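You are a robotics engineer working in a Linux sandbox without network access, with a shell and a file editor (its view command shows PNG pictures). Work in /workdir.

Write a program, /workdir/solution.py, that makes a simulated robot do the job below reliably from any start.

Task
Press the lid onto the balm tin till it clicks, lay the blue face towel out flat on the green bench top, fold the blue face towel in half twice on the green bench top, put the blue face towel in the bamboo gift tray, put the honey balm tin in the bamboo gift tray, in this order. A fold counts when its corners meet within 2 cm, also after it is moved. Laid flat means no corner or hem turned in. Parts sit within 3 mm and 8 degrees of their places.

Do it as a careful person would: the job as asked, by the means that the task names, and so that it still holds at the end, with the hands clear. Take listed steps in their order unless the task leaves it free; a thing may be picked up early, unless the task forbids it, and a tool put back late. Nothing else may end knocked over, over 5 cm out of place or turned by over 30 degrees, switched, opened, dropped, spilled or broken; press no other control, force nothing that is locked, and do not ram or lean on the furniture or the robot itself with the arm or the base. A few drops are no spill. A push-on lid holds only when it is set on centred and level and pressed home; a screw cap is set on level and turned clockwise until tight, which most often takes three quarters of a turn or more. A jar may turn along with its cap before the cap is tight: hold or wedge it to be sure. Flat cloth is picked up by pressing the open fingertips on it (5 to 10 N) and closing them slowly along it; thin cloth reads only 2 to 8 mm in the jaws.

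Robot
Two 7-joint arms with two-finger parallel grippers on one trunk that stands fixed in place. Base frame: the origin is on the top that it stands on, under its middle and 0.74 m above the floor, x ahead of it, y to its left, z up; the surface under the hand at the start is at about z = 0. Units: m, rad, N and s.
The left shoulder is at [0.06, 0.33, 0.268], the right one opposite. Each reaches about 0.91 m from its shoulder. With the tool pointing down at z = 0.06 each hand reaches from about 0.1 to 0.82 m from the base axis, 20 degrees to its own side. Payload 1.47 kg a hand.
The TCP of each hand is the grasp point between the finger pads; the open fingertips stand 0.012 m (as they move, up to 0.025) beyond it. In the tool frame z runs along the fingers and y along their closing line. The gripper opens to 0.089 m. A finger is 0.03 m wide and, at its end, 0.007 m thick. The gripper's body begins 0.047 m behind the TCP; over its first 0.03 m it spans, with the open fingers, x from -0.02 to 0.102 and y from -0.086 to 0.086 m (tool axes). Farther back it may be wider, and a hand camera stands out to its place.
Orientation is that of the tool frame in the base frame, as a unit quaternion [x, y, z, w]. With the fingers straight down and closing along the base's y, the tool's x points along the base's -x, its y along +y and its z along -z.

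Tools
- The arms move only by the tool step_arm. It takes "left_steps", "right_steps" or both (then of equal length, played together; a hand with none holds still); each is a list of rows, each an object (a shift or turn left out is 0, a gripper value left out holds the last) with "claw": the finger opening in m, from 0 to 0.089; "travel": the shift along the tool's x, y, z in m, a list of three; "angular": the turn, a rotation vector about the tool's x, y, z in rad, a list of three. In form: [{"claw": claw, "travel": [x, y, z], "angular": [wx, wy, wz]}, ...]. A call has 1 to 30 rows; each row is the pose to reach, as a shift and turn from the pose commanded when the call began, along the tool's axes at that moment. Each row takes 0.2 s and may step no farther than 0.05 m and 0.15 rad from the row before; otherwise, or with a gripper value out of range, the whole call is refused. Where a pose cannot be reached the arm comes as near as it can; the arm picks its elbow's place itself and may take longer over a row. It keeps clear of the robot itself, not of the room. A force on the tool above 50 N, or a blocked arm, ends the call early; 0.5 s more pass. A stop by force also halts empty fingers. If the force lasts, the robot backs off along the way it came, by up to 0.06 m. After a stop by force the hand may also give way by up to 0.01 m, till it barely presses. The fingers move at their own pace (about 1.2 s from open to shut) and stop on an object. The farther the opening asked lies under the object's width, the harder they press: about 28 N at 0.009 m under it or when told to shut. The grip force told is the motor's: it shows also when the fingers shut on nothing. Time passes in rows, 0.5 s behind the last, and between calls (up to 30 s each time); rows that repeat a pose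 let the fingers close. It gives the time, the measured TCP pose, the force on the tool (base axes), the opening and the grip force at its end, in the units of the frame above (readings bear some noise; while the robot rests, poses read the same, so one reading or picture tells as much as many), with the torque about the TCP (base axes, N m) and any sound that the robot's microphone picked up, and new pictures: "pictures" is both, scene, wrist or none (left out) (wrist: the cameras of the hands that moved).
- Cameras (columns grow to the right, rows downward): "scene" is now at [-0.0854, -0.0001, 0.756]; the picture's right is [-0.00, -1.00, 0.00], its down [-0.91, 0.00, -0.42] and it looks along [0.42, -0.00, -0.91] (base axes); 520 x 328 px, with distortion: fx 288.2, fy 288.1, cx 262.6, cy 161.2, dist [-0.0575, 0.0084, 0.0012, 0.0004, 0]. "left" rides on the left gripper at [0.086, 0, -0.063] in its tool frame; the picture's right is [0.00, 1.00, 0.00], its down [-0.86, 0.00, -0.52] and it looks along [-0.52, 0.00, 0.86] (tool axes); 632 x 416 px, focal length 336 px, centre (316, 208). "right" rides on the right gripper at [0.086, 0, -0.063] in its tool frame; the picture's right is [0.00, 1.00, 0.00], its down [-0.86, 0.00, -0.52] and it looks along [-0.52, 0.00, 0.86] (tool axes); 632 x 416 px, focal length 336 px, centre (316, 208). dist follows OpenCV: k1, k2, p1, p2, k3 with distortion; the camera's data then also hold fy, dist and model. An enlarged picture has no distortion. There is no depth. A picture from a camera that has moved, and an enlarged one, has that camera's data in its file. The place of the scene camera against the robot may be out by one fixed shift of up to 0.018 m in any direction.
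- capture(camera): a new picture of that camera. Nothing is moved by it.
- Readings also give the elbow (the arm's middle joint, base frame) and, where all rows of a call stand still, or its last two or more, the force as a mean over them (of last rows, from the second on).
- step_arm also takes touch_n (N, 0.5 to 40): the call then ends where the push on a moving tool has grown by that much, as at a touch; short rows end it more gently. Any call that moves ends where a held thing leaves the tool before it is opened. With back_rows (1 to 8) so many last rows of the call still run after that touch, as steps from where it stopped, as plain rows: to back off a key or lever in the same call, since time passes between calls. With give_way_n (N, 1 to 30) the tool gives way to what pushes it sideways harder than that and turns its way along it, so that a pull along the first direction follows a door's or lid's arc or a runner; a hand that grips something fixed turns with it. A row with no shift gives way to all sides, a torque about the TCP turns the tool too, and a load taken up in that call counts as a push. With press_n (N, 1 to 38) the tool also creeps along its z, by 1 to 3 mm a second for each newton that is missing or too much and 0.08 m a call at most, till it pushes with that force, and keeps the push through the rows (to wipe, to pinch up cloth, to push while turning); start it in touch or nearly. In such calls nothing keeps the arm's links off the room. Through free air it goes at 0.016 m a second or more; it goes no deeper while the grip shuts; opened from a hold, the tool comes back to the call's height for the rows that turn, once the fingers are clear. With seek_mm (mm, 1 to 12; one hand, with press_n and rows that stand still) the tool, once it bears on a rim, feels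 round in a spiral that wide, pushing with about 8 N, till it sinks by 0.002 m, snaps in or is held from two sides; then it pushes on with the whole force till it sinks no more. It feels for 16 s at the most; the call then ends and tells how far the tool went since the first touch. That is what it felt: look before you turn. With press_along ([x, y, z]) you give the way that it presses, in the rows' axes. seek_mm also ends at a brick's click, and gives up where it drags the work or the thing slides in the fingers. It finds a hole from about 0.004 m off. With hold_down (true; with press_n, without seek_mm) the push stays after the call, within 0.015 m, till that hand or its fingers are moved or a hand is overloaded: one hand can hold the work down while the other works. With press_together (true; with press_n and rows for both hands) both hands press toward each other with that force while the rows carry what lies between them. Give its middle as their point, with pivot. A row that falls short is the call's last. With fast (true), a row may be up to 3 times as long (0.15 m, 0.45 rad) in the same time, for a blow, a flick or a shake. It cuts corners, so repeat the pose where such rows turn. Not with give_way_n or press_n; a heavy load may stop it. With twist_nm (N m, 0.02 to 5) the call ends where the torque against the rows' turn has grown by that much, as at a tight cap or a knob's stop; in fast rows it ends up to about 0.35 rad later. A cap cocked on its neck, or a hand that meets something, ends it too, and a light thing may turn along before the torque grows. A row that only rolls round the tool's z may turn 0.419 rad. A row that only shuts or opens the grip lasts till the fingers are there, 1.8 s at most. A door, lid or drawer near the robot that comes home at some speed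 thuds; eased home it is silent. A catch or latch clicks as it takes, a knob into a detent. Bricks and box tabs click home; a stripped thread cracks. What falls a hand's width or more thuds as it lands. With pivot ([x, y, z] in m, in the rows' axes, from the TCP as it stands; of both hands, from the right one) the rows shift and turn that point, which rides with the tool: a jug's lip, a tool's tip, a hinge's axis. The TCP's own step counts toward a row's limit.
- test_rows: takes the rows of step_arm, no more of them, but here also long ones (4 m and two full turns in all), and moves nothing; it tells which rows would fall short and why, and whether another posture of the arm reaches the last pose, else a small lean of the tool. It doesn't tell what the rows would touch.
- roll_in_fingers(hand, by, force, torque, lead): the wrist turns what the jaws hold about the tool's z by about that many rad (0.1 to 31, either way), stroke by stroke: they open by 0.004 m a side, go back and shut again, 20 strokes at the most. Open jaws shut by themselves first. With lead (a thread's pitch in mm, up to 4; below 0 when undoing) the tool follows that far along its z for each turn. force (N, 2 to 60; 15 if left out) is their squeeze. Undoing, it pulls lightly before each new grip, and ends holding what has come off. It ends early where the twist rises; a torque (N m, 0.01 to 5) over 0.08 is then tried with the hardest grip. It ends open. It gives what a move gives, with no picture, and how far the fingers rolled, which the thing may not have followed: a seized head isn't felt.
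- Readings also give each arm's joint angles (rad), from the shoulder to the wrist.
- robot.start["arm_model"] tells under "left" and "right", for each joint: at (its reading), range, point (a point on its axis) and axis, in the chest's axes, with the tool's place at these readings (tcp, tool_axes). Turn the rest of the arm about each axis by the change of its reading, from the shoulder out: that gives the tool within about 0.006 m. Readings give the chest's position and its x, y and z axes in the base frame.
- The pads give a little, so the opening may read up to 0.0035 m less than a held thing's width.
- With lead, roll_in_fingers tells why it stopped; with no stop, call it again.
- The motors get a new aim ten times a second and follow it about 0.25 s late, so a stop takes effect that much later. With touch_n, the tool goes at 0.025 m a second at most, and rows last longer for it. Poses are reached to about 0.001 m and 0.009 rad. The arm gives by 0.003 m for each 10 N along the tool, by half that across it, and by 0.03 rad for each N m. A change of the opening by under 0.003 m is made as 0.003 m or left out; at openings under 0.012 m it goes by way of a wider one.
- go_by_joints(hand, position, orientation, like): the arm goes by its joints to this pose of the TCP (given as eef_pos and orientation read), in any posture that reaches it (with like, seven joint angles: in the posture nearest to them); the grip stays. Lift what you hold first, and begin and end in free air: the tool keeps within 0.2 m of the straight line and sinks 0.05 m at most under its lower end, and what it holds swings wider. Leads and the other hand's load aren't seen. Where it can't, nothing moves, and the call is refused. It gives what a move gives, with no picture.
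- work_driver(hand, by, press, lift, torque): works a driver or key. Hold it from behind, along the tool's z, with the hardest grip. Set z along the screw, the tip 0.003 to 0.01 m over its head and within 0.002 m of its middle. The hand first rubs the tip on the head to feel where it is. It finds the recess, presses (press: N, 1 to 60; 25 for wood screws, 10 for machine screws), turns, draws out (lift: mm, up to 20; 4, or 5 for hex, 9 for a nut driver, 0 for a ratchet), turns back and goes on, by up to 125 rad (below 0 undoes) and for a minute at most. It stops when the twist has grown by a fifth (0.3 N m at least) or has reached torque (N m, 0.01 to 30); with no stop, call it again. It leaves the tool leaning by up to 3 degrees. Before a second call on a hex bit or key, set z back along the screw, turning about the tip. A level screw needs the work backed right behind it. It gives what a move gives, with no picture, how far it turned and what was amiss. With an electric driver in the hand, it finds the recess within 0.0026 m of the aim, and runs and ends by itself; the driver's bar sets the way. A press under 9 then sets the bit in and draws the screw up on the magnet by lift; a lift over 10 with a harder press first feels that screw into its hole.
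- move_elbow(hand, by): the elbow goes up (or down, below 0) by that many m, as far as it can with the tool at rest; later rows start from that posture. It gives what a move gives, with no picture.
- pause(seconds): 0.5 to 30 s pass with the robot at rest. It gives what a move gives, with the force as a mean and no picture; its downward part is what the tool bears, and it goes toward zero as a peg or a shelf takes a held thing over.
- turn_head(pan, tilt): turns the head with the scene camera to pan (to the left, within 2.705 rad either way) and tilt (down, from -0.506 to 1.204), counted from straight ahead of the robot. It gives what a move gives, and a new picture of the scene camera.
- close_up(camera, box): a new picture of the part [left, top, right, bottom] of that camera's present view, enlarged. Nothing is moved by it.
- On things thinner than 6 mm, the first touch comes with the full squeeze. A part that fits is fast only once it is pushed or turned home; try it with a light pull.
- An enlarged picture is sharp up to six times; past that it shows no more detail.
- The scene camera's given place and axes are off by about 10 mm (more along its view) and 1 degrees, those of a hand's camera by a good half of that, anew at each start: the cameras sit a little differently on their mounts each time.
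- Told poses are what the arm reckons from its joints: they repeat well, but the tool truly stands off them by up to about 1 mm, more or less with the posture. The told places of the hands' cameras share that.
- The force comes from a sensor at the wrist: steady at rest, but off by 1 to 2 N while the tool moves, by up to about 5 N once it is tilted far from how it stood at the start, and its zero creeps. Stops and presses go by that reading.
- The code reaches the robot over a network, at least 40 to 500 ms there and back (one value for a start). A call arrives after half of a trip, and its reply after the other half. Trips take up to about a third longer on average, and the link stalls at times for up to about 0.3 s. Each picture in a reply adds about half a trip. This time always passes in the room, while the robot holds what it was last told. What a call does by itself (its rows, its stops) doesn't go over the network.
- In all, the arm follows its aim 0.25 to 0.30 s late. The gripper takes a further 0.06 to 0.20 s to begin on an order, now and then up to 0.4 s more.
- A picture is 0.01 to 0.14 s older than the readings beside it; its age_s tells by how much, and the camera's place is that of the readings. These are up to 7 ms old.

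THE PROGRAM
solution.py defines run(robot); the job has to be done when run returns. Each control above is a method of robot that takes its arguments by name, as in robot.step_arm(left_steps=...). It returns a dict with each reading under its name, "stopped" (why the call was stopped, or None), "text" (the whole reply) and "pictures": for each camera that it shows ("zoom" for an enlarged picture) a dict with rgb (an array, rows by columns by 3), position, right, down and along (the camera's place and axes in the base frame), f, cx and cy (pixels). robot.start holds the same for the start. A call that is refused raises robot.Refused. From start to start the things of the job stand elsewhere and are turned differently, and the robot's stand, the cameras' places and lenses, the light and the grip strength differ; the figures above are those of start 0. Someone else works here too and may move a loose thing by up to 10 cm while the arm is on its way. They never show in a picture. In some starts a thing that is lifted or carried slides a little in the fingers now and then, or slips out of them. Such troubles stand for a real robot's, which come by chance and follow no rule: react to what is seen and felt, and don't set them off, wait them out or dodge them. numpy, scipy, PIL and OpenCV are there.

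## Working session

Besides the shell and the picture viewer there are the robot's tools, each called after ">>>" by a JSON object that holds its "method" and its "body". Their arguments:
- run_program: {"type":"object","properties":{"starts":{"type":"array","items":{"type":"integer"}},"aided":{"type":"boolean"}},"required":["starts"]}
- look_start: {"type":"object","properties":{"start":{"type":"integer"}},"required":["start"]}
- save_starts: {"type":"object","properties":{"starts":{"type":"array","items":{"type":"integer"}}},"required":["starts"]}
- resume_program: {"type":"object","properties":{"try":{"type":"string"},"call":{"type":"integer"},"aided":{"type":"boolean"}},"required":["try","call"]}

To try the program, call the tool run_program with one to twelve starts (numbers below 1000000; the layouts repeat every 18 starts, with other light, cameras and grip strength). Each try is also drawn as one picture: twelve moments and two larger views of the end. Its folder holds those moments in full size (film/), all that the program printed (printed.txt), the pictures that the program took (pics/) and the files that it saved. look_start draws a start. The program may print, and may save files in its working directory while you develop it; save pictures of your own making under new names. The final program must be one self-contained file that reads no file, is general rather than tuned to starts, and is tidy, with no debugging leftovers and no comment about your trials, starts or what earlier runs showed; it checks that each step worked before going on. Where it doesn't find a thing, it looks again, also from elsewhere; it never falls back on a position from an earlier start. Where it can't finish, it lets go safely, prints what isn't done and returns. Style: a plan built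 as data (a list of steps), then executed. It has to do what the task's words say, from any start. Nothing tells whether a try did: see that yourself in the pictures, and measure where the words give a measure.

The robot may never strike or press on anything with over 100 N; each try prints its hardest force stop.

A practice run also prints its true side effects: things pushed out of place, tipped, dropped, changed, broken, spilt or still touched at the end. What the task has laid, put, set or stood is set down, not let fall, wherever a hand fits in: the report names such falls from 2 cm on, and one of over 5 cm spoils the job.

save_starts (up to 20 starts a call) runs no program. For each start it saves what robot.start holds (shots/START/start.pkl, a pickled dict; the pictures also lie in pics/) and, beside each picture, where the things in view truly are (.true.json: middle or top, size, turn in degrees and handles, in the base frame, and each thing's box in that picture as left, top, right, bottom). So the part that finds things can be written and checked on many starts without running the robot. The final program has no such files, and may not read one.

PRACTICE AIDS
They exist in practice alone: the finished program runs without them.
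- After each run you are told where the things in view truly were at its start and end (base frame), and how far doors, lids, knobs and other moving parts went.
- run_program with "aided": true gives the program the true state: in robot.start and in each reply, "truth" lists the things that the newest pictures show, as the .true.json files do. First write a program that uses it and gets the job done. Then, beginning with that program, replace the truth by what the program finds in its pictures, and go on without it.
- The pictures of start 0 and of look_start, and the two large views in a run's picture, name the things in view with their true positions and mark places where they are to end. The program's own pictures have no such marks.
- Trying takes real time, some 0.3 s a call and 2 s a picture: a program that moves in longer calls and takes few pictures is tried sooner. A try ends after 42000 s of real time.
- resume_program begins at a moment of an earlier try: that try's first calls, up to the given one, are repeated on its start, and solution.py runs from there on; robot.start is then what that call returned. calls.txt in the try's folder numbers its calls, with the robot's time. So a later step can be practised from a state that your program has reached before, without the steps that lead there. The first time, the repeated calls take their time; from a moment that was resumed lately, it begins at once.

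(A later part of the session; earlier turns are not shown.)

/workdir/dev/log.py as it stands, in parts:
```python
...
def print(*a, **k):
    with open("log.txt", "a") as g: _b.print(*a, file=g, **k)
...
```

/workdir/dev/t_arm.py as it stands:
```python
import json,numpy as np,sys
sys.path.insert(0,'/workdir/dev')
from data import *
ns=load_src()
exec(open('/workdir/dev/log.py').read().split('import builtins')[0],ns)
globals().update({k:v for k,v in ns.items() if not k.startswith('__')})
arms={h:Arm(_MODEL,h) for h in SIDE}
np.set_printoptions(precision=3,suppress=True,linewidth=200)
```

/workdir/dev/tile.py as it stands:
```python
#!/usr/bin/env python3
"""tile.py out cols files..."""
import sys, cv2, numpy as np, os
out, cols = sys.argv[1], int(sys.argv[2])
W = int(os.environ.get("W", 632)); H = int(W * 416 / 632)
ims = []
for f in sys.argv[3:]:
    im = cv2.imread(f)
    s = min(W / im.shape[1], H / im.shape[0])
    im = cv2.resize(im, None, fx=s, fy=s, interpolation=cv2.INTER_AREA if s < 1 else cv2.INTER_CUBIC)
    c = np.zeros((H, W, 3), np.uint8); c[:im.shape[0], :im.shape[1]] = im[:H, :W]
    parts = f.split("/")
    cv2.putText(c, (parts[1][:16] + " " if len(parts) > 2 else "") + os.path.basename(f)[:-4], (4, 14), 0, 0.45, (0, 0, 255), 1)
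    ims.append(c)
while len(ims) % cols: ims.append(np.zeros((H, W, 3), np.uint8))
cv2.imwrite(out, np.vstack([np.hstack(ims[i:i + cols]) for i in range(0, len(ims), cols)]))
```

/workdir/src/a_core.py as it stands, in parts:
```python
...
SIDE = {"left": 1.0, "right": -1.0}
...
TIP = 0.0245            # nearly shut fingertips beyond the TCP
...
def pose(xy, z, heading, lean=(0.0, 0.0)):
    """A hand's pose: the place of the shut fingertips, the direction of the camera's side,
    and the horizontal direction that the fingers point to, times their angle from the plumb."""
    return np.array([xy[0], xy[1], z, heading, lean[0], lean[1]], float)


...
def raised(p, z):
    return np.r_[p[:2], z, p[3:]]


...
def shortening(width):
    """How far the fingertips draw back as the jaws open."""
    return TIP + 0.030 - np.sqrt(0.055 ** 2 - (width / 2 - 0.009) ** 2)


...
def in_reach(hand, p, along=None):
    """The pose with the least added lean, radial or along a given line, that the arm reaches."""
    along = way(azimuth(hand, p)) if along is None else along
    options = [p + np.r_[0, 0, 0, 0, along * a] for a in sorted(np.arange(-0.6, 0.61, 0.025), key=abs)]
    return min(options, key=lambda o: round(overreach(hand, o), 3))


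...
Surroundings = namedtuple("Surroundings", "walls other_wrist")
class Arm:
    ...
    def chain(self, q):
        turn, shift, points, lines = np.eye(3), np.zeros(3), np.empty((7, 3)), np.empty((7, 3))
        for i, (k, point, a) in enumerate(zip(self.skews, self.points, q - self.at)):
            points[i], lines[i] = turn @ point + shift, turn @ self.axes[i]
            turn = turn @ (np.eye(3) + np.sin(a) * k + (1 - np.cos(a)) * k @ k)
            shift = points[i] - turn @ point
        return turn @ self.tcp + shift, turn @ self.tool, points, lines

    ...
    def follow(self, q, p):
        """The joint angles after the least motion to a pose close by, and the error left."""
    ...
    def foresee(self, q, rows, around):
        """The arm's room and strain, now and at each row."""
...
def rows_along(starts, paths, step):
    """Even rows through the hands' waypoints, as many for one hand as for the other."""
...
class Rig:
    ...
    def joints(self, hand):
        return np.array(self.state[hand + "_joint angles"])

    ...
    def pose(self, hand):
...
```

```bash
cd /workdir && cat > dev/t_level.py <<'EOF'
import sys,json,glob,re,numpy as np
exec(''.join(open(f).read() for f in sorted(glob.glob('/workdir/src/[a-z]_*.py'))))
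np.set_printoptions(precision=2,suppress=True,linewidth=200)
for run in sys.argv[1:]:
    S=[json.loads(l) for l in open(run+'/state.jsonl')]
    for i,s in enumerate(S):
        if s['opts'].get('press_n')==7 and s['rows']>6:
            out=run[5:]
            for k in (i-2,i-1,i,i+1):
                st=S[k]['state']
                if k==i-2: hand=min(SIDE,key=lambda h:S[i]['state'][h+'_eef_pos'][2]); T0=np.array(st[hand+'_ft_torque']); F0=np.array(st[hand+'_wrist_force']); out+=' '+hand[0]; continue
                P=np.array(st[hand+'_eef_pos']); R=Rotation.from_quat(st[hand+'_orientation']).as_matrix(); w=st[hand+'_width']
                tip=P+(TIP-shortening(w))*R[:,2]; y=R[:,1]*np.sign(R[2,1])
                T=np.array(st[hand+'_ft_torque'])-T0; Fo=np.array(st[hand+'_wrist_force'])-F0
                Tt=T-np.cross(tip-P,Fo); arm=np.cross([0,0,1.],Tt)[:2]@y[:2]/max(Fo[2],.1)
                out+=' | w%4.1f zi%5.1f zo%5.1f Fz%5.1f Fy%5.1f arm%4.0f'%(w*1e3,1e3*(tip+w/2*y)[2],1e3*(tip-(w/2+.007)*y)[2],Fo[2],Fo@y,1e3*arm)
            print(out)
EOF
python3 dev/t_level.py runs/045* | sort -k2,2 -s
```

```text
045_start100 l | w88.7 zi 15.5 zo -0.2 Fz  1.0 Fy -0.2 arm  52 | w33.6 zi 12.9 zo -0.2 Fz  3.8 Fy -0.1 arm  23 | w17.7 zi 11.7 zo  3.6 Fz  8.3 Fy  5.4 arm  21
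045_start101 l | w88.8 zi 15.1 zo -0.5 Fz  1.5 Fy  0.6 arm  22 | w32.8 zi 12.3 zo -0.3 Fz  3.9 Fy -0.0 arm  13 | w16.8 zi 11.7 zo  3.8 Fz  8.8 Fy  4.5 arm  16
045_start103 l | w88.9 zi 16.0 zo  0.1 Fz  1.3 Fy -0.2 arm  66 | w32.5 zi 13.0 zo  0.5 Fz  4.9 Fy -0.6 arm  24 | w17.9 zi 12.6 zo  4.6 Fz  8.5 Fy  4.3 arm  14
045_start105 l | w74.8 zi 14.9 zo -0.2 Fz  1.8 Fy  0.3 arm   8 | w34.1 zi 12.5 zo -0.4 Fz  4.6 Fy -0.6 arm  11 | w14.3 zi 10.6 zo  3.8 Fz  8.9 Fy  4.7 arm   4
045_start106 l | w75.2 zi 15.6 zo -0.0 Fz  1.4 Fy  0.5 arm  36 | w31.9 zi 12.1 zo -0.2 Fz  4.6 Fy  0.2 arm   1 | w13.2 zi 12.0 zo  5.5 Fz  8.9 Fy  5.1 arm   1
045_start107 l | w88.8 zi 15.6 zo -0.2 Fz  1.0 Fy -0.1 arm  91 | w31.5 zi 12.3 zo  0.1 Fz  4.3 Fy  0.3 arm  18 | w17.1 zi 10.7 zo  2.9 Fz  8.4 Fy  4.4 arm  31
045_start90 l | w75.3 zi 15.1 zo  0.1 Fz  1.6 Fy -0.4 arm  59 | w34.3 zi 12.8 zo -0.4 Fz  3.9 Fy  0.5 arm  14 | w13.7 zi 11.0 zo  4.3 Fz  8.4 Fy  4.7 arm   1
045_start91 l | w88.7 zi 16.1 zo  0.2 Fz  1.0 Fy  0.0 arm  19 | w34.0 zi 13.4 zo  0.5 Fz  3.9 Fy -0.1 arm   8 | w17.6 zi 12.8 zo  4.8 Fz  8.6 Fy  5.2 arm  14
045_start95 l | w75.2 zi 15.2 zo -0.2 Fz  1.2 Fy  0.1 arm  43 | w33.3 zi 12.0 zo -0.7 Fz  4.5 Fy -0.3 arm  13 | w13.9 zi 11.2 zo  4.6 Fz 10.0 Fy  4.8 arm   5
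045_start96 l | w88.7 zi 16.2 zo  0.1 Fz  1.3 Fy  0.7 arm  24 | w34.5 zi 13.3 zo  0.2 Fz  3.7 Fy  0.1 arm  10 | w14.7 zi 11.4 zo  4.3 Fz  8.0 Fy  4.0 arm   6
045_start100 r | w56.0 zi  8.0 zo  0.6 Fz  1.1 Fy  0.1 arm  52 | w19.7 zi  7.2 zo  0.1 Fz  7.2 Fy  0.1 arm  -7 | w 9.3 zi  5.9 zo  1.4 Fz  7.9 Fy  3.0 arm  -3
045_start101 r | w56.0 zi  8.0 zo  0.6 Fz  1.5 Fy  0.4 arm   8 | w19.2 zi  7.4 zo  0.4 Fz  6.5 Fy -0.7 arm  -5 | w 8.8 zi  6.4 zo  2.1 Fz  7.8 Fy  2.4 arm   4
045_start103 r | w55.9 zi  7.8 zo  0.2 Fz  1.0 Fy  0.1 arm  14 | w20.3 zi  7.6 zo  0.0 Fz  6.8 Fy -0.7 arm -23 | w 9.6 zi  5.5 zo  0.8 Fz  8.1 Fy  3.2 arm  -7
045_start105 r | w46.0 zi  7.7 zo  0.2 Fz  1.6 Fy  0.1 arm  23 | w19.6 zi  6.9 zo -0.3 Fz  6.3 Fy -0.7 arm -15 | w 9.7 zi  5.7 zo  1.0 Fz  6.6 Fy  3.4 arm  10
045_start106 r | w45.6 zi  7.3 zo -0.1 Fz  1.0 Fy -0.5 arm  80 | w18.5 zi  6.6 zo -0.3 Fz  6.2 Fy -1.4 arm   9 | w 9.2 zi  5.3 zo  0.8 Fz  6.2 Fy  1.0 arm  35
045_start107 r | w56.1 zi  8.4 zo  0.9 Fz  1.8 Fy  0.0 arm  16 | w18.3 zi  7.1 zo  0.3 Fz  5.6 Fy -0.2 arm -18 | w 8.4 zi  6.3 zo  2.0 Fz  8.1 Fy  4.7 arm  -9
045_start90 r | w46.4 zi  8.1 zo  0.5 Fz  1.2 Fy  0.2 arm  21 | w18.3 zi  7.0 zo  0.3 Fz  6.3 Fy -1.3 arm  -3 | w 7.4 zi  5.1 zo  1.2 Fz  8.0 Fy  2.6 arm  11
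045_start91 r | w56.0 zi  7.1 zo -0.3 Fz  1.1 Fy  0.0 arm  17 | w20.3 zi  6.5 zo -0.7 Fz  6.9 Fy -1.9 arm -11 | w 9.2 zi  8.2 zo  3.9 Fz 11.7 Fy  3.9 arm  -6
045_start95 r | w45.5 zi  7.6 zo  0.2 Fz  1.7 Fy  0.4 arm  29 | w17.5 zi  6.5 zo -0.2 Fz  7.1 Fy -0.4 arm   1 | w11.6 zi  5.4 zo  0.2 Fz  6.5 Fy  1.7 arm  10
045_start96 r | w56.0 zi  7.7 zo  0.2 Fz  1.1 Fy  0.3 arm -25 | w18.7 zi  6.6 zo -0.3 Fz  7.4 Fy  0.1 arm  -0 | w 8.8 zi  5.4 zo  1.1 Fz  7.0 Fy  3.1 arm  -8
```

```bash
cd /workdir && grep -n "too near" -B14 runs/045_start93/log.txt | head -30 | cut -c1-220; python3 dev/t_post.py runs/045_start93 82 96 right 2>&1 | cut -c1-220 | tail -20; cat dev/t_post.py
```

```text
28-   [68] go_by_joints  []
29-[73] t=122.5 real=145 pinched | r [ 0.337 -0.245  0.003 -0.229  0.008  0.001] F[1.1, 1.9, 5.8] w=0.0068 g=16.5
30-   OWN pinched [[0.368, -0.078, 0.005], [0.47, -0.101, 0.003], [0.469, -0.122, 0.003], [0.307, -0.245, 0.009]] open 0.27 top 0.054 max h 217 3d 218
31-[81] t=144.9 real=273 releasing | r [ 0.52  -0.12   0.05   1.572 -0.001 -0.001] F[0.1, 0.1, -0.1] w=0.006 g=14.7
32-   OWN releasing [[0.305, -0.111, 0.003], [0.217, -0.03, 0.003], [0.365, -0.159, 0.019], [0.52, -0.147, 0.06]] open 0.33 top 0.083 max h 325 3d 330
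33-[85] t=152.2 real=285 lies_in 1 False quad [ 0.219 -0.022  0.578 -0.051  0.53  -0.149  0.156 -0.179] sides [0.36  0.108 0.375 0.17 ] stray 0.0447 spread 0.363
34-   OWN lies1 [[0.305, -0.111, 0.003], [0.217, -0.03, 0.003], [0.369, -0.155, 0.02], [0.557, -0.141, 0.009]] open 0.37 top 0.043 max h 358 3d 358
35-lay the towel out flat
36-   sight right [ 0.17  -0.153] -> [ 0.163 -0.161] [-7. 59.]
37-[87] t=156.8 real=289  | r [ 0.2   -0.136  0.085  0.514 -0.002 -0.001] F[0.1, 0.2, 0.3] w=0.0796 g=0.2
38-   OWN sight [[0.305, -0.111, 0.003], [0.217, -0.03, 0.003], [0.369, -0.155, 0.02], [0.557, -0.141, 0.009]] open 0.37 top 0.043 max h 358 3d 358
39-   grips {'right': ([0.194, -0.146, 0.0, 0.454, 0.0, 0.0], 0.065)}
40-[93] t=166.4 real=330 pinched | r [ 0.196 -0.142  0.003  0.456  0.004  0.011] F[-1.8, 1.2, 8.5] w=0.008 g=28.0
41-   OWN pinched [[0.304, -0.108, 0.003], [0.201, -0.05, 0.003], [0.367, -0.153, 0.022], [0.557, -0.141, 0.009]] open 0.34 top 0.044 max h 367 3d 367
42:  trouble: the right arm would come too near to a wall
43:  trouble: the right arm would come too near to a wall
44:  trouble: the right arm would come too near to a wall
45-lay the towel out flat
46:  trouble: the right arm would come too near to a wall
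47:  trouble: the right arm would come too near to a wall
48:  trouble: the right arm would come too near to a wall
49-lay the towel out flat
50:  trouble: the right arm would come too near to a wall
51:  trouble: the right arm would come too near to a wall
52:  trouble: the right arm would come too near to a wall
53-lay the towel out flat
54:  trouble: the right arm would come too near to a wall
55:  trouble: the right arm would come too near to a wall
56:  trouble: the right arm would come too near to a wall
57-lay the towel out flat
83 step_ 3 [ 0.52  -0.121  0.12   1.571 -0.001  0.001] q [-1.67 -0.47  1.98  2.    0.52  1.   -1.51] elbow [ 0.12 -0.18  0.52] room 0.184 w 0.0496
84 step_ 15 [ 0.35  -0.12   0.369  0.004  0.35   0.001] q [-0.61 -1.12  0.7   2.18  0.67  1.54 -0.02] elbow [-0.12 -0.16  0.43] room 0.213 w 0.0884
86 step_ 15 [ 0.2   -0.136  0.085  0.514 -0.002 -0.001] q [-0.09 -1.26  1.09  2.89  1.03  1.39 -0.38] elbow [-0.21 -0.26  0.38] room 0.140 w 0.0796
88 step_ 5 [ 0.194 -0.146  0.025  0.452 -0.002 -0.002] q [ 0.48 -0.54  0.65  3.06  0.58  0.61  0.11] elbow [-0.06 -0.35  0.54] room 0.046 w 0.0643
89 step_ 8 [ 0.195 -0.145 -0.001  0.45  -0.002  0.002] q [ 0.49 -0.35  0.63  3.07  0.54  0.41  0.14] elbow [-0.01 -0.33  0.56] room 0.071 w 0.0648
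90 step_ 4 [ 0.197 -0.143  0.003  0.45   0.006  0.012] q [ 0.51 -0.37  0.62  3.07  0.55  0.42  0.14] elbow [-0.01 -0.34  0.56] room 0.066 w 0.0316
91 step_ 1 [ 0.196 -0.142  0.003  0.456  0.004  0.011] q [ 0.51 -0.38  0.62  3.07  0.55  0.43  0.13] elbow [-0.01 -0.34  0.56] room 0.066 w 0.008
94 step_ 1 [ 0.196 -0.142  0.004  0.456  0.005  0.015] q [ 0.52 -0.38  0.62  3.08  0.56  0.43  0.13] elbow [-0.02 -0.34  0.56] room 0.064 w 0.008
95 step_ 1 [ 0.196 -0.145  0.003  0.456  0.008  0.01 ] q [ 0.51 -0.39  0.62  3.08  0.55  0.43  0.14] elbow [-0.02 -0.34  0.55] room 0.064 w 0.0281
exec(open('/workdir/dev/t_arm.py').read())
import re
run=sys.argv[1]; lo,hi=int(sys.argv[2]),int(sys.argv[3]); hand=sys.argv[4] if len(sys.argv)>4 else 'right'
walls=np.array([float(x) for x in re.search(r'walls \[(.*?)\]',open(run+'/log.txt').read())[1].split()])
class R(Rig):
    def __init__(s): pass
r=R(); last=None
for l in open(run+'/state.jsonl'):
    d=json.loads(l); r.state=d['state']; q=r.joints(hand); p=r.pose(hand)
    if lo<=d['n']<=hi and (last is None or np.abs(q-last).max()>0.004):
        print(d['n'],d['name'][:5],d['rows'],p,'q',np.round(q,2),'elbow',np.round(d['state'][hand+'_elbow'],2),'room %.3f'%arms[hand].strain(q,Surroundings(walls,np.ones(3)))[0],'w',r.width(hand))
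    last=q
```

```bash
cd /workdir && cat dev/t_arm.py | head -20; cat dev/mock.py; cat > dev/t_93.py <<'EOF'
exec(open('/workdir/dev/t_arm.py').read())
np.set_printoptions(precision=3,suppress=True,linewidth=200)
run='runs/045_start93'
class R(Rig):
    def __init__(s): pass
r=R()
S={json.loads(l)['n']:json.loads(l) for l in open(run+'/state.jsonl')}
r.state=S[91]['state']; q=r.joints('right'); here=r.pose('right'); ar=Surroundings(np.array([0.69,-0.487]),np.ones(3))
goal=in_reach('right',raised(here,0.12)); print(here,goal)
for step in (0.045,0.015):
    rows=rows_along({'right':here},{'right':[goal]},step)['right']
    print(arms['right'].foresee(q,rows,ar))
    qq=q
    for p in rows:
        qq,e=arms['right'].follow(qq,p); print(p,qq,arms['right'].chain(qq)[2][3],round(e,4))
EOF
python3 dev/t_93.py; grep walls runs/045_start93/log.txt
```

```text
import json,numpy as np,sys
sys.path.insert(0,'/workdir/dev')
from data import *
ns=load_src()
exec(open('/workdir/dev/log.py').read().split('import builtins')[0],ns)
globals().update({k:v for k,v in ns.items() if not k.startswith('__')})
arms={h:Arm(_MODEL,h) for h in SIDE}
np.set_printoptions(precision=3,suppress=True,linewidth=200)
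"""Kinematic stand-in: plays the towel's moves with made-up corners and reports the arms' room."""
import sys; sys.path.insert(0,'/workdir/dev')
from data import *
import time
ns=load_src(); exec(open('/workdir/dev/log.py').read().split('import builtins')[0],ns)
globals().update({k:v for k,v in ns.items() if not k.startswith('__')})
np.set_printoptions(precision=2,suppress=True,linewidth=200)
class Fake:
    class Refused(Exception): pass
    def __init__(s,walls,q):
        s.arms={h:Arm(_MODEL,h) for h in SIDE}; s.walls=walls; s.q=q; s.w=dict.fromkeys(SIDE,0.089); s.log=[]; s.gbj=0; s.calls=0; s.tag=''
        s.start=dict(s.reply(),**_MODEL); s.minroom=1; s.notes=[]; s.held_gbj=0
    def reply(s,stopped=None):
        o={'stopped':stopped}
        for h in SIDE:
            p,t,_,_=s.arms[h].chain(s.q[h]); o.update({h+'_eef_pos':p,h+'_orientation':Rotation.from_matrix(t).as_quat(),h+'_joint angles':s.q[h],h+'_width':s.w[h],h+'_gripper_force':10})
        return o
    def reach(s,h,goal,frame,q):
        a=s.arms[h]
        for _ in range(30):
            p,t,J=a.jacobian(q); e=np.r_[goal-p,cv2.Rodrigues(frame@t.T)[0].ravel()]
            if np.abs(e).max()<1e-4: break
            free=np.ones(7)
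            for _ in range(3):
                Jf=J*free; st=Jf.T@np.linalg.solve(Jf@Jf.T+1e-5*np.eye(6),e); st*=min(1,0.1/np.abs(st).max())
                bad=(q+st>a.range[:,1])|(q+st<a.range[:,0])
                if not bad.any(): break
                free[bad]=0
            q=np.clip(q+st,*a.range.T)
        return q,np.abs(e).max()
    def note(s,h,e):
        r=s.arms[h].strain(s.q[h],Surroundings(s.walls,np.ones(3)))[0]
        s.post=min(getattr(s,'post',1),gap(s.arms[h].chain(s.q[h])[2][3],(0,0)))
        o='left' if h=='right' else 'right'; P,Q=s.arms[h].chain(s.q[h])[2],s.arms[o].chain(s.q[o])[2]; s.other=min(getattr(s,'other',1),np.linalg.norm(P[4]-Q[3]),np.linalg.norm(P[3]-Q[4]),np.linalg.norm(P[3]-Q[3]))
        if r<s.minroom and s.tag!='survey': s.minroom=r; s.where=s.tag
        if e>0.004: s.notes.append('%s short %s %.3f %s'%(s.tag,h,e,s.q[h]))
    def step_arm(s,touch_n=None,press_n=None,**k):
        s.calls+=1
        for h in SIDE:
            p,t,_,_=s.arms[h].chain(s.q[h])
            for row in k.get(h+'_steps',[]):
                if 'claw' in row: s.w[h]=max(0.005,row['claw'])
                s.q[h],e=s.reach(h,p+t@row.get('travel',np.zeros(3)),t@Rotation.from_rotvec(row.get('angular',np.zeros(3))).as_matrix(),s.q[h]); s.note(h,e)
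        return s.reply()
    def go_by_joints(s,hand,position,orientation,like):
        s.gbj+=1; s.held_gbj+=s.w[hand]<0.01
        s.q[hand],e=s.reach(hand,np.array(position),Rotation.from_quat(orientation).as_matrix(),np.array(like)); s.note(hand,e); return s.reply()
class T_:
    def __init__(s,y): s.right_edge=y
def corner(xy,a,opening=np.pi/2): return Corner(np.array(xy),[way(a-opening/2),way(a+opening/2)])
def rect(far_left,depth,length,turn):
    u,v=way(turn+np.pi),way(turn-np.pi/2); q=[far_left+depth*u,far_left,far_left+length*v,far_left+depth*u+length*v]
    return [Corner(q[i],[unit(q[j%4]-q[i]) for j in (i-1,i+1)]) for i in range(4)]
class C_:
    spread=0.3
    def __init__(s,c): s.c=c; s.middle=np.zeros(2)
    def corners(s): return [s.c]
def trial(walls,edge,seed):
    rng=np.random.default_rng(seed)
    starts=sorted(glob.glob('/workdir/runs/042*/state.jsonl')); st=json.loads(open(starts[seed%len(starts)]).readline())['state']
    f=Fake(np.array(walls),{h:np.array(st[h+'_joint angles']) for h in SIDE}); rig=Rig(f); b=Bench(rig); b.tray=T_(edge); w=Towel(rig,b)
    b.look=lambda h:None; w.sight=lambda h,c,l=1:c
    def do(tag,fn):
        f.tag=tag
        try: fn()
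        except Trouble as t:
            f.notes.append('%s: %s'%(tag,t))
            for a in (w.let_go,rig.set_free):
                try: a()
                except Trouble as t: f.notes.append('rescue: %s'%t)
    def look(xy):
        b.park('left'); b.look_from('right',looking_down('right',np.clip(xy,[0.3,walls[1]+0.22],[walls[0]-0.15,0.2]),0.48))
    do('survey',lambda:b.look_from('right',pose((0.33,-0.25),0.31,2.4))); rig.walls,rig.walls_seen=np.array(walls),True
    do('park',b.park); z=b.zone(); mid=z-[0.15,0.2]
    for k in range(2):
        do('look',lambda:look(mid+rng.uniform(-0.05,0.05,2)))
        tip=corner(rng.uniform((0.18,max(walls[1]+0.16,z[1]-0.5)),(0.28,z[1]-0.25)),rng.uniform(0,1.2),1.0) if k==0 else corner(rng.uniform((0.25,z[1]-0.45),(z[0],z[1])),0,1.4)
        if k: tip=corner(tip.place,angle(mid-tip.place)+rng.uniform(-0.5,0.5),1.4)
        ns['find_cloth']=lambda *a:C_(corner(z-[0.2,0.03],-np.pi/2+rng.uniform(-0.6,0.6),1.0))
        do('tips%d %s'%(k,tip.place),lambda:w.lay_by_tips(C_(tip),False))
    for k in range(2):
        do('look',lambda:look(mid))
        if k==0: l,r=(z-[0.27,0.1],z-[0.06,0.46]) if seed%2 else (z-[0.05,0.0],z-[0.25,0.35])
        else: l,r=z,z-[0,0.41]
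        a=angle(l-r); s=1 if k else rng.choice([-1,1])
        cs={'left':corner(l,a+np.pi-s*np.pi/4),'right':corner(r,a+s*np.pi/4)}
        def hem(): w.take_hem(cs,w.held_at(0.2,0.3,0.37,{})); w.lay(TOWEL_LENGTH-0.02,TOWEL_WIDTH,z[0]-0.02)
        do('hem%d'%k,hem)
    fl=z+rng.uniform(-0.012,0.012,2); turn=rng.uniform(-0.04,0.04)
    do('look',lambda:look(mid)); w.corners=rect(fl,0.295,0.41,turn); do('fold1',w.fold_once)
    do('look',lambda:look(mid+[0.07,0])); w.corners=rect(fl,0.147,0.415,turn); do('fold2',w.fold_twice)
    do('look',lambda:look(mid+[0.07,0.1])); do('park',b.park)
    return f
if __name__=='__main__':
    for walls,edge in (((0.693,-0.49),0.24),((0.643,-0.49),0.23),((0.643,-0.54),0.21),((0.693,-0.59),0.11),((0.593,-0.69),0.055),((0.693,-0.79),-0.07)):
        R=[]
        for seed in range(int(sys.argv[1]),int(sys.argv[2])):
            t=time.process_time(); f=trial(walls,edge,seed); R.append((f.minroom,f.post,f.other,f.calls,f.gbj,f.held_gbj,time.process_time()-t))
            if f.notes or f.minroom<0.02: print('  ',walls,seed,'room %.3f'%f.minroom,f.where,len(f.notes),f.notes[:2])
        R=np.array(R); print(walls,'min room %.3f post %.3f other %.3f'%tuple(R[:,:3].min(0)),'mean room,post,calls,gbj,held,cpu',R.mean(0))
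[ 0.196 -0.142  0.003  0.456  0.004  0.011] [ 0.196 -0.142  0.12   0.456  0.004  0.011]
[[ 0.063  0.021 -0.007 -0.023]
 [ 0.143  1.553  5.479  8.895]]
[ 0.196 -0.142  0.042  0.456  0.004  0.011] [ 0.524 -0.621  0.575  3.052  0.527  0.688  0.134] [-0.071 -0.373  0.532] 0.0004
[ 0.196 -0.142  0.081  0.456  0.004  0.011] [ 0.516 -0.791  0.521  3.004  0.473  0.903  0.141] [-0.106 -0.394  0.506] 0.0002
[ 0.196 -0.142  0.12   0.456  0.004  0.011] [ 0.499 -0.897  0.467  2.933  0.417  1.076  0.145] [-0.127 -0.405  0.487] 0.0001
[[ 0.063  0.046  0.03   0.016  0.004 -0.005 -0.013 -0.02  -0.025]
 [ 0.143  0.216  0.857  2.065  3.691  5.178  6.71   8.083  9.253]]
[ 0.196 -0.142  0.018  0.456  0.004  0.011] [ 0.52  -0.476  0.602  3.068  0.545  0.529  0.133] [-0.038 -0.352  0.548] 0.0
[ 0.196 -0.142  0.032  0.456  0.004  0.011] [ 0.526 -0.566  0.583  3.06   0.532  0.626  0.136] [-0.058 -0.365  0.539] 0.0
[ 0.196 -0.142  0.047  0.456  0.004  0.011] [ 0.529 -0.644  0.562  3.048  0.514  0.716  0.14 ] [-0.076 -0.377  0.529] 0.0
[ 0.196 -0.142  0.062  0.456  0.004  0.011] [ 0.53  -0.717  0.54   3.034  0.494  0.802  0.144] [-0.091 -0.387  0.518] 0.0005
[ 0.196 -0.142  0.076  0.456  0.004  0.011] [ 0.525 -0.771  0.52   3.012  0.472  0.877  0.146] [-0.102 -0.393  0.51 ] 0.0
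[ 0.196 -0.142  0.091  0.456  0.004  0.011] [ 0.52  -0.821  0.499  2.989  0.451  0.948  0.148] [-0.111 -0.399  0.501] 0.0
[ 0.196 -0.142  0.105  0.456  0.004  0.011] [ 0.514 -0.861  0.478  2.963  0.43   1.013  0.15 ] [-0.119 -0.403  0.494] 0.0
[ 0.196 -0.142  0.12   0.456  0.004  0.011] [ 0.507 -0.894  0.459  2.934  0.409  1.074  0.151] [-0.125 -0.406  0.488] 0.0
   walls [ 0.687 -0.49 ] tray [0.463 0.383] [0.215 0.34 ] 6.2261528968811035 zone [0.58  0.099]
```

```bash
cd /workdir && grep -n "^lay the\|grips\|pinched |\|releasing |\|lies_in\|OWN lies1\|OWN rel\|walls\|hem " runs/045_start98/log.txt | cut -c1-190 | sed -E 's/ F\[[^]]*\]//g; s/ t=[0-9.]+ real=[0-9]+//; s/ top .*//; s/ quad.*spread/ spread/' | head -70
```

```text
7:   walls [ 0.594 -0.691] tray [0.375 0.226] [0.215 0.338] -2.4120407104492188 zone [ 0.494 -0.113]
34:lay the towel out flat
38:   grips {'right': ([0.397, -0.323, 0.0, -0.307, 0.0, -0.0], 0.08)}
39:[92] pinched | r [ 0.398 -0.324  0.005 -0.305  0.004 -0.001] w=0.0112 g=28.1
43:[102] releasing | r [ 0.434 -0.212  0.049 -1.568  0.004 -0.001] w=0.0105 g=25.2
44:   OWN releasing [[0.272, -0.108, 0.003], [0.4, -0.185, 0.003], [0.477, -0.18, 0.05], [0.239, -0.133, 0.033]] open 0.23
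45:[108] lies_in 1 False spread 0.303
46:   OWN lies1 [[0.272, -0.108, 0.003], [0.401, -0.185, 0.003], [0.518, -0.131, 0.009], [0.24, -0.131, 0.034]] open 0.3
47:lay the towel out flat
51:   grips {'right': ([0.256, -0.124, 0.0, -0.613, 0.0, -0.0], 0.08)}
52:[116] pinched | r [ 0.259 -0.122  0.006 -0.607  0.009  0.01 ] w=0.0095 g=27.5
54:[124] releasing | r [ 0.434 -0.214  0.05   1.571  0.    -0.003] w=0.0088 g=26.9
55:   OWN releasing [[0.437, -0.218, 0.031], [0.359, -0.246, 0.007], [0.236, -0.166, 0.012], [0.437, -0.214, 0.084]] open 0.2
56:[130] lies_in 1 False spread 0.241
57:   OWN lies1 [[0.464, -0.276, 0.003], [0.358, -0.246, 0.007], [0.236, -0.166, 0.012], [0.444, -0.239, 0.06]] open 0.25
58:lay the towel out flat
62:   grips {'right': ([0.257, -0.177, 0.0, 0.136, 0.0, 0.0], 0.08)}
63:[138] pinched | r [ 0.259 -0.176  0.001  0.142  0.     0.   ] w=0.0105 g=28.0
66:[147] releasing | r [ 0.435 -0.213  0.05   1.568  0.     0.003] w=0.0085 g=27.8
67:   OWN releasing [[0.392, -0.149, 0.003], [0.482, -0.169, 0.009], [0.432, -0.235, 0.066], [0.232, -0.146, 0.02]] open 0.23
68:[153] lies_in 1 False spread 0.275
69:   OWN lies1 [[0.392, -0.149, 0.003], [0.478, -0.168, 0.003], [0.435, -0.246, 0.013], [0.232, -0.146, 0.02]] open 0.26
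70:lay the towel out flat
74:   grips {'right': ([0.258, -0.153, 0.0, -0.417, 0.0, -0.0], 0.065)}
75:[161] pinched | r [ 0.261 -0.15   0.003 -0.417  0.003  0.005] w=0.0073 g=17.5
77:[169] releasing | r [ 0.434 -0.213  0.049  1.574 -0.004  0.001] w=0.0065 g=15.1
78:   OWN releasing [[0.391, -0.207, 0.004], [0.197, -0.148, 0.014], [0.447, -0.156, 0.004], [0.434, -0.233, 0.079]] open 0.32
79:[175] lies_in 1 False spread 0.363
80:   OWN lies1 [[0.391, -0.207, 0.004], [0.197, -0.148, 0.014], [0.447, -0.156, 0.003], [0.512, -0.164, 0.006]] open 0.36
81:lay the towel out flat
85:   grips {'right': ([0.163, -0.15, 0.0, -0.097, -0.149, 0.015], 0.08)}
86:[183] pinched | r [ 0.164 -0.149  0.008 -0.1   -0.142  0.013] w=0.0085 g=27.2
90:[193] releasing | r [ 0.434 -0.211  0.051  1.574 -0.006  0.003] w=0.0065 g=21.7
91:   OWN releasing [[0.351, -0.251, 0.009], [0.434, -0.183, 0.067], [0.24, -0.237, 0.003], [0.227, -0.127, 0.003]] open 0.29
92:[197] lies_in 1 False spread 0.314
93:   OWN lies1 [[0.351, -0.251, 0.009], [0.463, -0.172, 0.033], [0.24, -0.237, 0.003], [0.227, -0.127, 0.003]] open 0.31
94:lay the towel out flat
101:   grips {'right': ([0.218, -0.144, 0.0, -0.312, 0.0, -0.0], 0.08)}
102:[208] pinched | r [ 0.22  -0.142  0.006 -0.309  0.005  0.007] w=0.0085 g=28.0
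107:[219] releasing | r [ 0.434 -0.212  0.05   1.568 -0.003  0.   ] w=0.008 g=27.6
108:   OWN releasing [[0.243, -0.11, 0.007], [0.25, -0.133, 0.008], [0.436, -0.198, 0.005], [0.434, -0.209, 0.056]] open 0.22
109:[225] lies_in 1 False spread 0.275
110:   OWN lies1 [[0.243, -0.11, 0.007], [0.25, -0.133, 0.009], [0.491, -0.201, 0.004], [0.449, -0.226, 0.003]] open 0.28
111:lay the towel out flat
115:   grips {'right': ([0.234, -0.22, 0.0, 1.271, -0.03, -0.096], 0.08)}
116:[233] pinched | r [ 0.237 -0.218  0.006  1.264 -0.017 -0.092] w=0.0112 g=26.6
118:[241] releasing | r [ 0.435 -0.213  0.05   1.574  0.004 -0.001] w=0.0107 g=26.0
119:   OWN releasing [[0.376, -0.137, 0.056], [0.414, -0.136, 0.048], [0.279, -0.147, 0.003], [0.25, -0.159, 0.011]] open 0.24
122:[249] lies_in 1 False spread 0.268
123:   OWN lies1 [[0.392, -0.114, 0.049], [0.43, -0.128, 0.045], [0.279, -0.147, 0.003], [0.25, -0.159, 0.011]] open 0.27
124:lay the towel out flat
128:   grips {'right': ([0.25, -0.184, 0.0, 0.026, 0.0, 0.0], 0.08)}
129:[257] pinched | r [ 0.252 -0.183  0.003  0.024  0.008 -0.002] w=0.0107 g=27.6
136:   grips {'left': ([0.291, -0.258, 0.0, -1.484, 0.0, -0.0], 0.08)}
137:[272] pinched | l [ 0.292 -0.26   0.003 -1.484  0.009 -0.008] w=0.0065 g=9.3
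139:[276] releasing | l [ 0.45  -0.086  0.014 -1.574 -0.003  0.   ] w=0.0065 g=8.4 | r [ 0.449 -0.55   0.014  1.568 -0.001  0.004] w=0.0
140:   OWN releasing [[0.287, -0.271, 0.003], [0.45, -0.068, 0.047], [0.258, -0.39, 0.003], [0.446, -0.551, 0.032]] open 0.47
141:[281] lies_in 1 False spread 0.580
142:   OWN lies1 [[0.287, -0.271, 0.003], [0.493, -0.075, 0.016], [0.258, -0.39, 0.003], [0.476, -0.576, 0.014]] open 0.58
```

```bash
cd /workdir && cat dev/data.py; ls runs/045_start98/pics/*.png | wc -l; ls runs/045_start98/pics/ | grep png | tr '\n' ' '
```

```text
import json,glob,os,sys,numpy as np,cv2
def load_src(*names):
    ns={}
    exec("".join(open(f).read() for f in sorted(glob.glob('/workdir/src/*.py'))),ns); return ns
def pic(f):
    d=json.load(open(f[:-4]+'.json')); d={k:(np.array(v) if isinstance(v,list) else v) for k,v in d.items()}
    d['rgb']=np.ascontiguousarray(cv2.imread(f)[...,::-1]); return d
def run_pics(run):
    """yields (file, hand, picture, truth dict, state)"""
    T=[json.loads(l) for l in open(run+'/truth.jsonl')] if os.path.exists(run+'/truth.jsonl') else []
    i=0; known={}
    for f in sorted(glob.glob(run+'/pics/*.png'),key=lambda f:int(os.path.basename(f).split('_')[0])):
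        h=f[:-4].split('_')[-1]
        if not os.path.exists(f[:-4]+'.json'): continue
        p=pic(f); st=None
        for j in range(i,len(T)):
            if h in T[j]['cams'] and np.abs(np.array(T[j]['cams'][h])-p['position']).max()<1e-6:
                for k in range(i,j+1):
                    for t in T[k]['truth']: known[t['name']]=t
                st=T[j]; i=j+(len(T[j]['cams'])==1); break
        yield f,h,p,dict(known),st
def views(run, ns):
    """yields (file, hand, picture, view, truth, state), calibrated as the program would be in the end"""
    P=[x for x in run_pics(run) if x[1] in ('left','right')]
    tips={h:[] for h in ('left','right')}
    for f,h,p,T,st in P:
        if st is None or st['state'].get(h+'_width',0.089)>0.088:
            s=ns['find_fingertips'](p)
            if s is not None: tips[h].append(s)
    tints={}
    for f,h,p,T,st in P:
        if os.path.basename(f).startswith('000') or not tips[h]: continue
        v=ns['View'](p,ns['mount_error'](np.median(tips[h],axis=0)),tints.get(h)); v.first=h not in tints; tints[h]=v.tint; v.tips=np.array(tips[h])
        yield f,h,p,v,T,st
def views(run, ns, want=lambda t: True):
    """yields (file, hand, picture, view, truth by name, record), in the order of the calls"""
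    from at import files
    F=[(f,f[:-4].split('_')[-1],t) for n,(f,t) in sorted(files(run).items())]
    F=[(f,h,pic(f),t) for f,h,t in F if h in ('left','right')]
    tips={h:[] for h in ('left','right')}; tints={}
    for h in tips:
        for f in glob.glob(run+'/pics/000_%s.png'%h):
            s=ns['find_fingertips'](pic(f))
            if s is not None: tips[h].append(s)
    for f,h,p,t in F:
        if t['state'].get(h+'_width',0.089)>0.088:
            s=ns['find_fingertips'](p)
            if s is not None: tips[h].append(s)
        if h in tints and not want(t) or not tips[h]: continue
        v=ns['View'](p,ns['mount_error'](np.median(tips[h],axis=0)),tints.get(h)); tints[h]=v.tint
        if want(t): yield f,h,p,v,{x['name']:x for x in t['truth']},t
82
000_left.png 000_right.png 000_scene.png 008_right.png 013_left.png 015_left.png 018_left.png 038_left.png 042_left.png 068_left.png 070_left.png 080_left.png 083_left.png 092_left.png 095_left.png 104_left.png 108_right.png 110_right.png 116_right.png 117_scene.png 124_left.png 128_right.png 129_scene.png 133_right.png 135_right.png 138_right.png 144_right.png 145_scene.png 150_left.png 153_right.png 154_scene.png 158_right.png 160_right.png 163_right.png 168_right.png 169_scene.png 173_left.png 178_right.png 179_scene.png 183_right.png 185_right.png 187_right.png 193_right.png 194_scene.png 198_left.png 202_right.png 203_scene.png 207_right.png 209_right.png 211_right.png 217_right.png 218_scene.png 224_left.png 228_right.png 229_scene.png 233_right.png 238_right.png 244_right.png 245_scene.png 251_left.png 256_right.png 257_scene.png 261_right.png 263_right.png 265_right.png 270_right.png 272_scene.png 276_left.png 279_right.png 280_scene.png 284_right.png 288_right.png 290_right.png 295_right.png 296_scene.png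 302_left.png 304_left.png 311_left.png 312_scene.png 316_scene.png 321_right.png 322_scene.png 
```

```bash
cd /workdir/runs/045_start98/pics && W=400 python3 ../../../dev/tile.py /workdir/v/a.png 4 108_right.png 110_right.png 124_left.png 135_right.png 150_left.png 160_right.png 173_left.png 185_right.png 198_left.png 209_right.png 224_left.png 233_right.png 251_left.png 263_right.png 276_left.png 288_right.png
```

```text
(no output)
```

View /workdir/v/a.png

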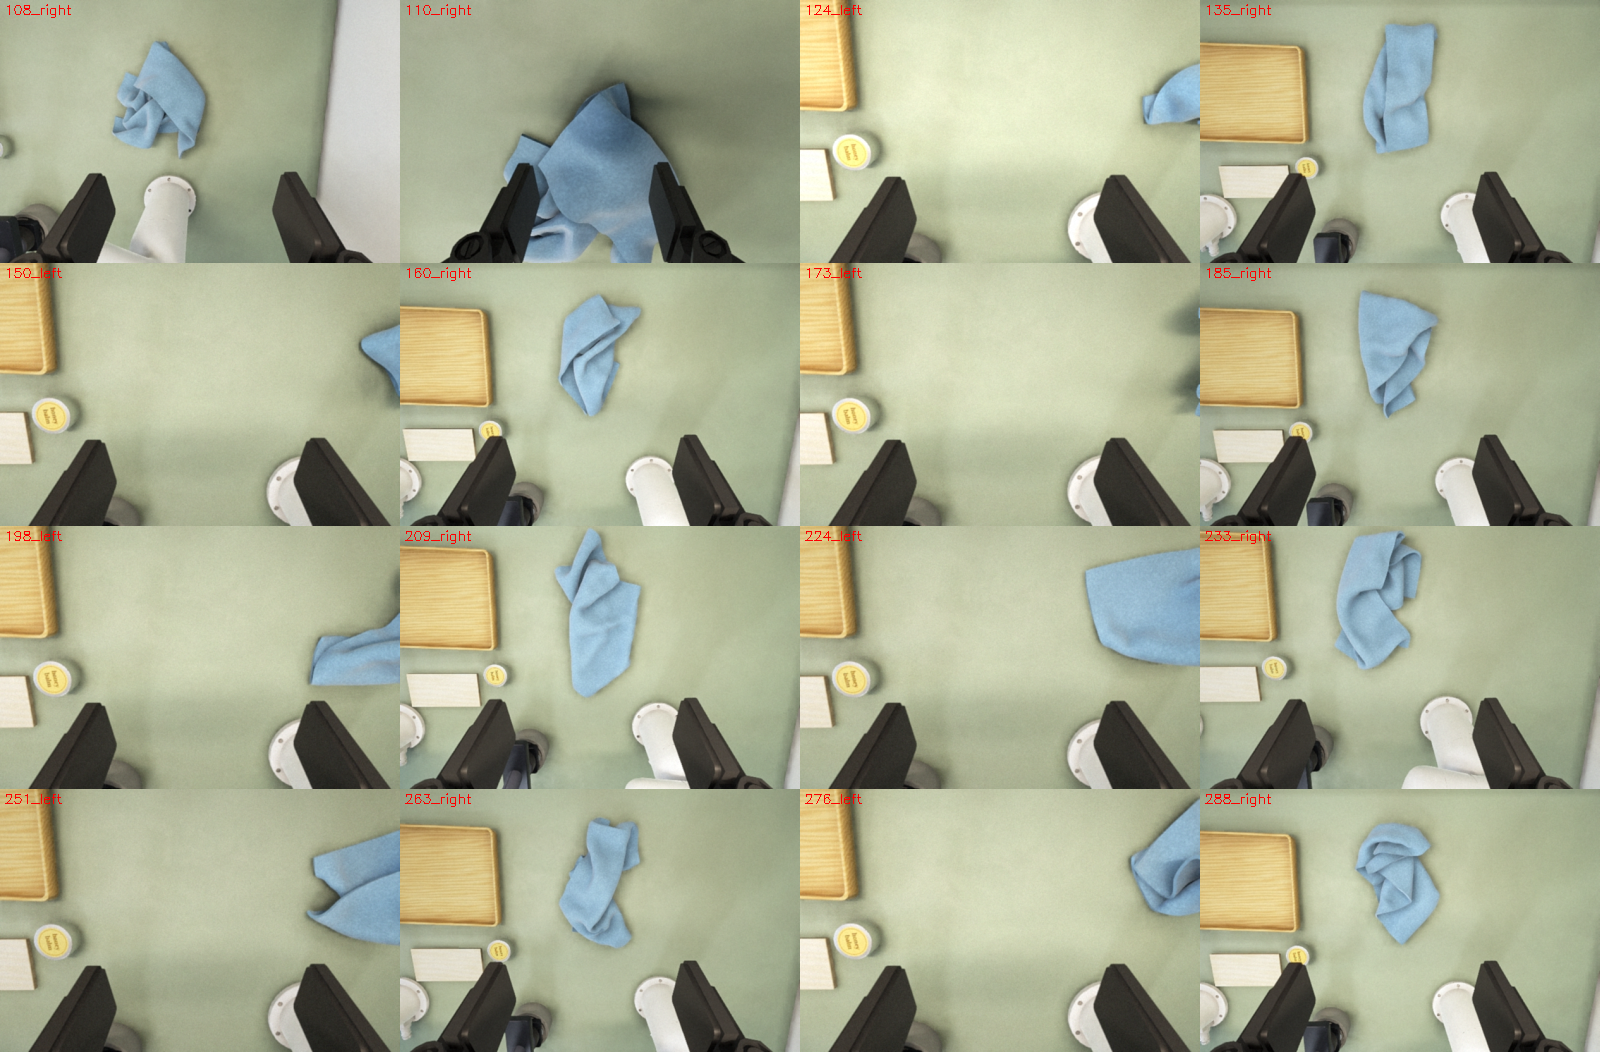

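```bash
cd /workdir && cat > dev/rounds.py <<'EOF'
import sys,re,os,numpy as np
for run in sys.argv[1:]:
    f=run+'/log.txt'
    if not os.path.exists(f): continue
    out=[]; stage=''; P=None
    for l in open(f):
        if not l.startswith((' ','[')):
            stage=l.strip()
            if stage.startswith('lay the'): out.append('|')
            elif stage.startswith('fold'): out.append('|F')
        if not stage.startswith('lay the'): continue
        m=re.match(r"\s+grips \{'(\w+)': \(\[.*?\], ([\d.]+)\)(,?)",l)
        if m: kind='hem' if m[3] else ('L' if m[1]=='left' else 'top' if float(m[2])<0.045 else 'tip')
        m=re.search(r'pinched \| . \[(.*?)\].*?w=([\d.]+)',l)
        if m: P=np.array([float(x) for x in m[1].split()]); w=float(m[2])*1000
        m=re.match(r'\s+OWN pinched (\[\[.*\]\])',l)
        if m:
            d=np.linalg.norm(np.array(eval(m[1]))[:,:2]-P[:2],axis=1)
            out.append(kind if kind=='hem' else '%s%.0f%s'%(kind,w,'c'*int((d<0.05).sum())))
        if 'trouble' in l: out.append('!')
        m=re.search(r'lies_in 1 (\w+).*spread ([\d.]+)',l)
        if m: out.append('OK' if m[1]=='True' else m[2][1:4])
    print(run[5:],' '.join(out)[:330])
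EOF
python3 dev/rounds.py runs/03[6-9]* runs/04[0125]*
```

```text
041_start54 | tip8c L6c .42 | hem OK |F |F
041_start55 | tip7c L7c .43 | hem .01 | hem OK |F |F
041_start56 | tip7c L6c .58 | hem OK |F |F | top3cc L6c .56 | hem OK
041_start57 | tip7c .34 | tip8 .29 | tip7c .38 | tip7c L6c .63 | hem OK |F |F
041_start58 | tip8c L6c .42 | hem .97 | hem OK |F |F
041_start60 | tip8c L6c .43 | hem .98 | hem OK |F | top4c L8c .60 | ! .60 | ! .59
041_start61 | tip10c L4c .43 | hem .94 | hem .92 | hem .97 | hem OK |F | ! .56
041_start62 | tip11 .30 | tip6c .25 | tip6 L5c .57 | hem .94 | hem OK |F |F
041_start63 | tip7c L6c .49 | hem .96 | hem OK |F |F | ! .27 | top4cc L6c .57 | hem OK
041_start66 | tip7c L6c .41 | hem OK |F | top6c L7c .55 | hem .84 | hem OK
041_start68 | tip8c L6c .42 | hem .00 | hem OK |F
041_start70 | tip7c L6c .43 | hem OK |F | top6c L6c .58 | hem .75 | hem OK
042_start72 | tip8c L6c .55 | hem .66 | ! .66 | hem .65 | hem .62 | hem .83 | hem .85 | hem OK |F |F | top5cc L6c .58
042_start74 | tip7c L6c .46 | hem OK |F |F
042_start75 | tip8c L9c .43 | hem .99 | hem OK |F |F | top4cc L4c .52 | hem ! ! ! OK |F |F | top4c L6c .56 | hem OK
042_start76 | tip8c L6c .43 | hem OK |F |F
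042_start77 | tip7c L6c .46 | hem OK |F |F | top6 L11c .57 | hem OK |F |F | top7c .42 | tip8cc ! ! ! | ! ! ! | ! ! ! | ! ! !
042_start80 | tip12 ! .30 | tip10cc .20 | tip11c .25 | tip9c .26 | tip16c .30 | ! .30 | tip6c L5c .57 | hem .99 | hem OK |F |F
042_start81 | tip7c L6c .43 | hem OK |F |F | top4c L6c .56 | hem OK |F |F | top5c L5c .56 | hem OK
042_start82 | tip9c .39 | tip8 ! ! ! | ! ! ! | ! ! ! | ! ! ! | ! ! ! | ! ! ! | ! ! ! | ! ! !
042_start84 | tip7c L6c .35 | hem .90 | hem ! ! ! OK |F |F | top8c L8cc .45 | top7 .33 | tip10cc L6c .57 | hem .99 | hem OK |F |F | top5c ! .22
042_start85 | tip7c L6c .44 | hem .59 | hem OK |F |F | top6c .43 | tip6c L5c .59 | hem OK |F | top4 ! .48 | hem .51 | top7 .35
042_start86 | tip7c ! ! ! | ! ! ! | ! ! ! | ! ! ! | ! ! ! | ! ! ! | ! ! ! | ! ! ! | ! ! !
042_start87 | tip8c L6c .49 | hem OK |F |F | top5c ! .40 | top8c .39 | tip11c .42 | tip11 .36 | tip8c ! .42 | tip7 .31 | tip8cc L7c .53
045_start100 | tip9c L6c .37 | hem .97 | hem OK |F |F
045_start101 | tip7c L6c .44 | hem .97 | hem OK |F |F
045_start103 | tip7c L6c .49 | hem OK |F |F
045_start105 | tip7c L5c .50 | hem OK |F |F
045_start106 | tip7c L6c .42 | hem OK |F |F
045_start107 | tip7c L5c .48 | hem OK |F |F
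045_start90 | tip7c L5c .35 | tip7c L7c .60 | hem OK |F |F
045_start91 | tip7c L6c .42 | hem OK |F |F
045_start93 | tip7c .36 | tip8 ! ! ! | ! ! ! | ! ! ! | ! ! ! | ! ! ! | ! ! ! | ! ! !
045_start95 | tip8c L7c .47 | hem .99 | hem OK |F |F
045_start96 | tip7c L6c .43 | hem .97 | hem OK |F |F
045_start98 | tip11 .30 | tip10cc .24 | tip10c .27 | tip7c .36 | tip8c .31 | tip8c .27 | tip11 .26 | tip11cc L6c .58
```

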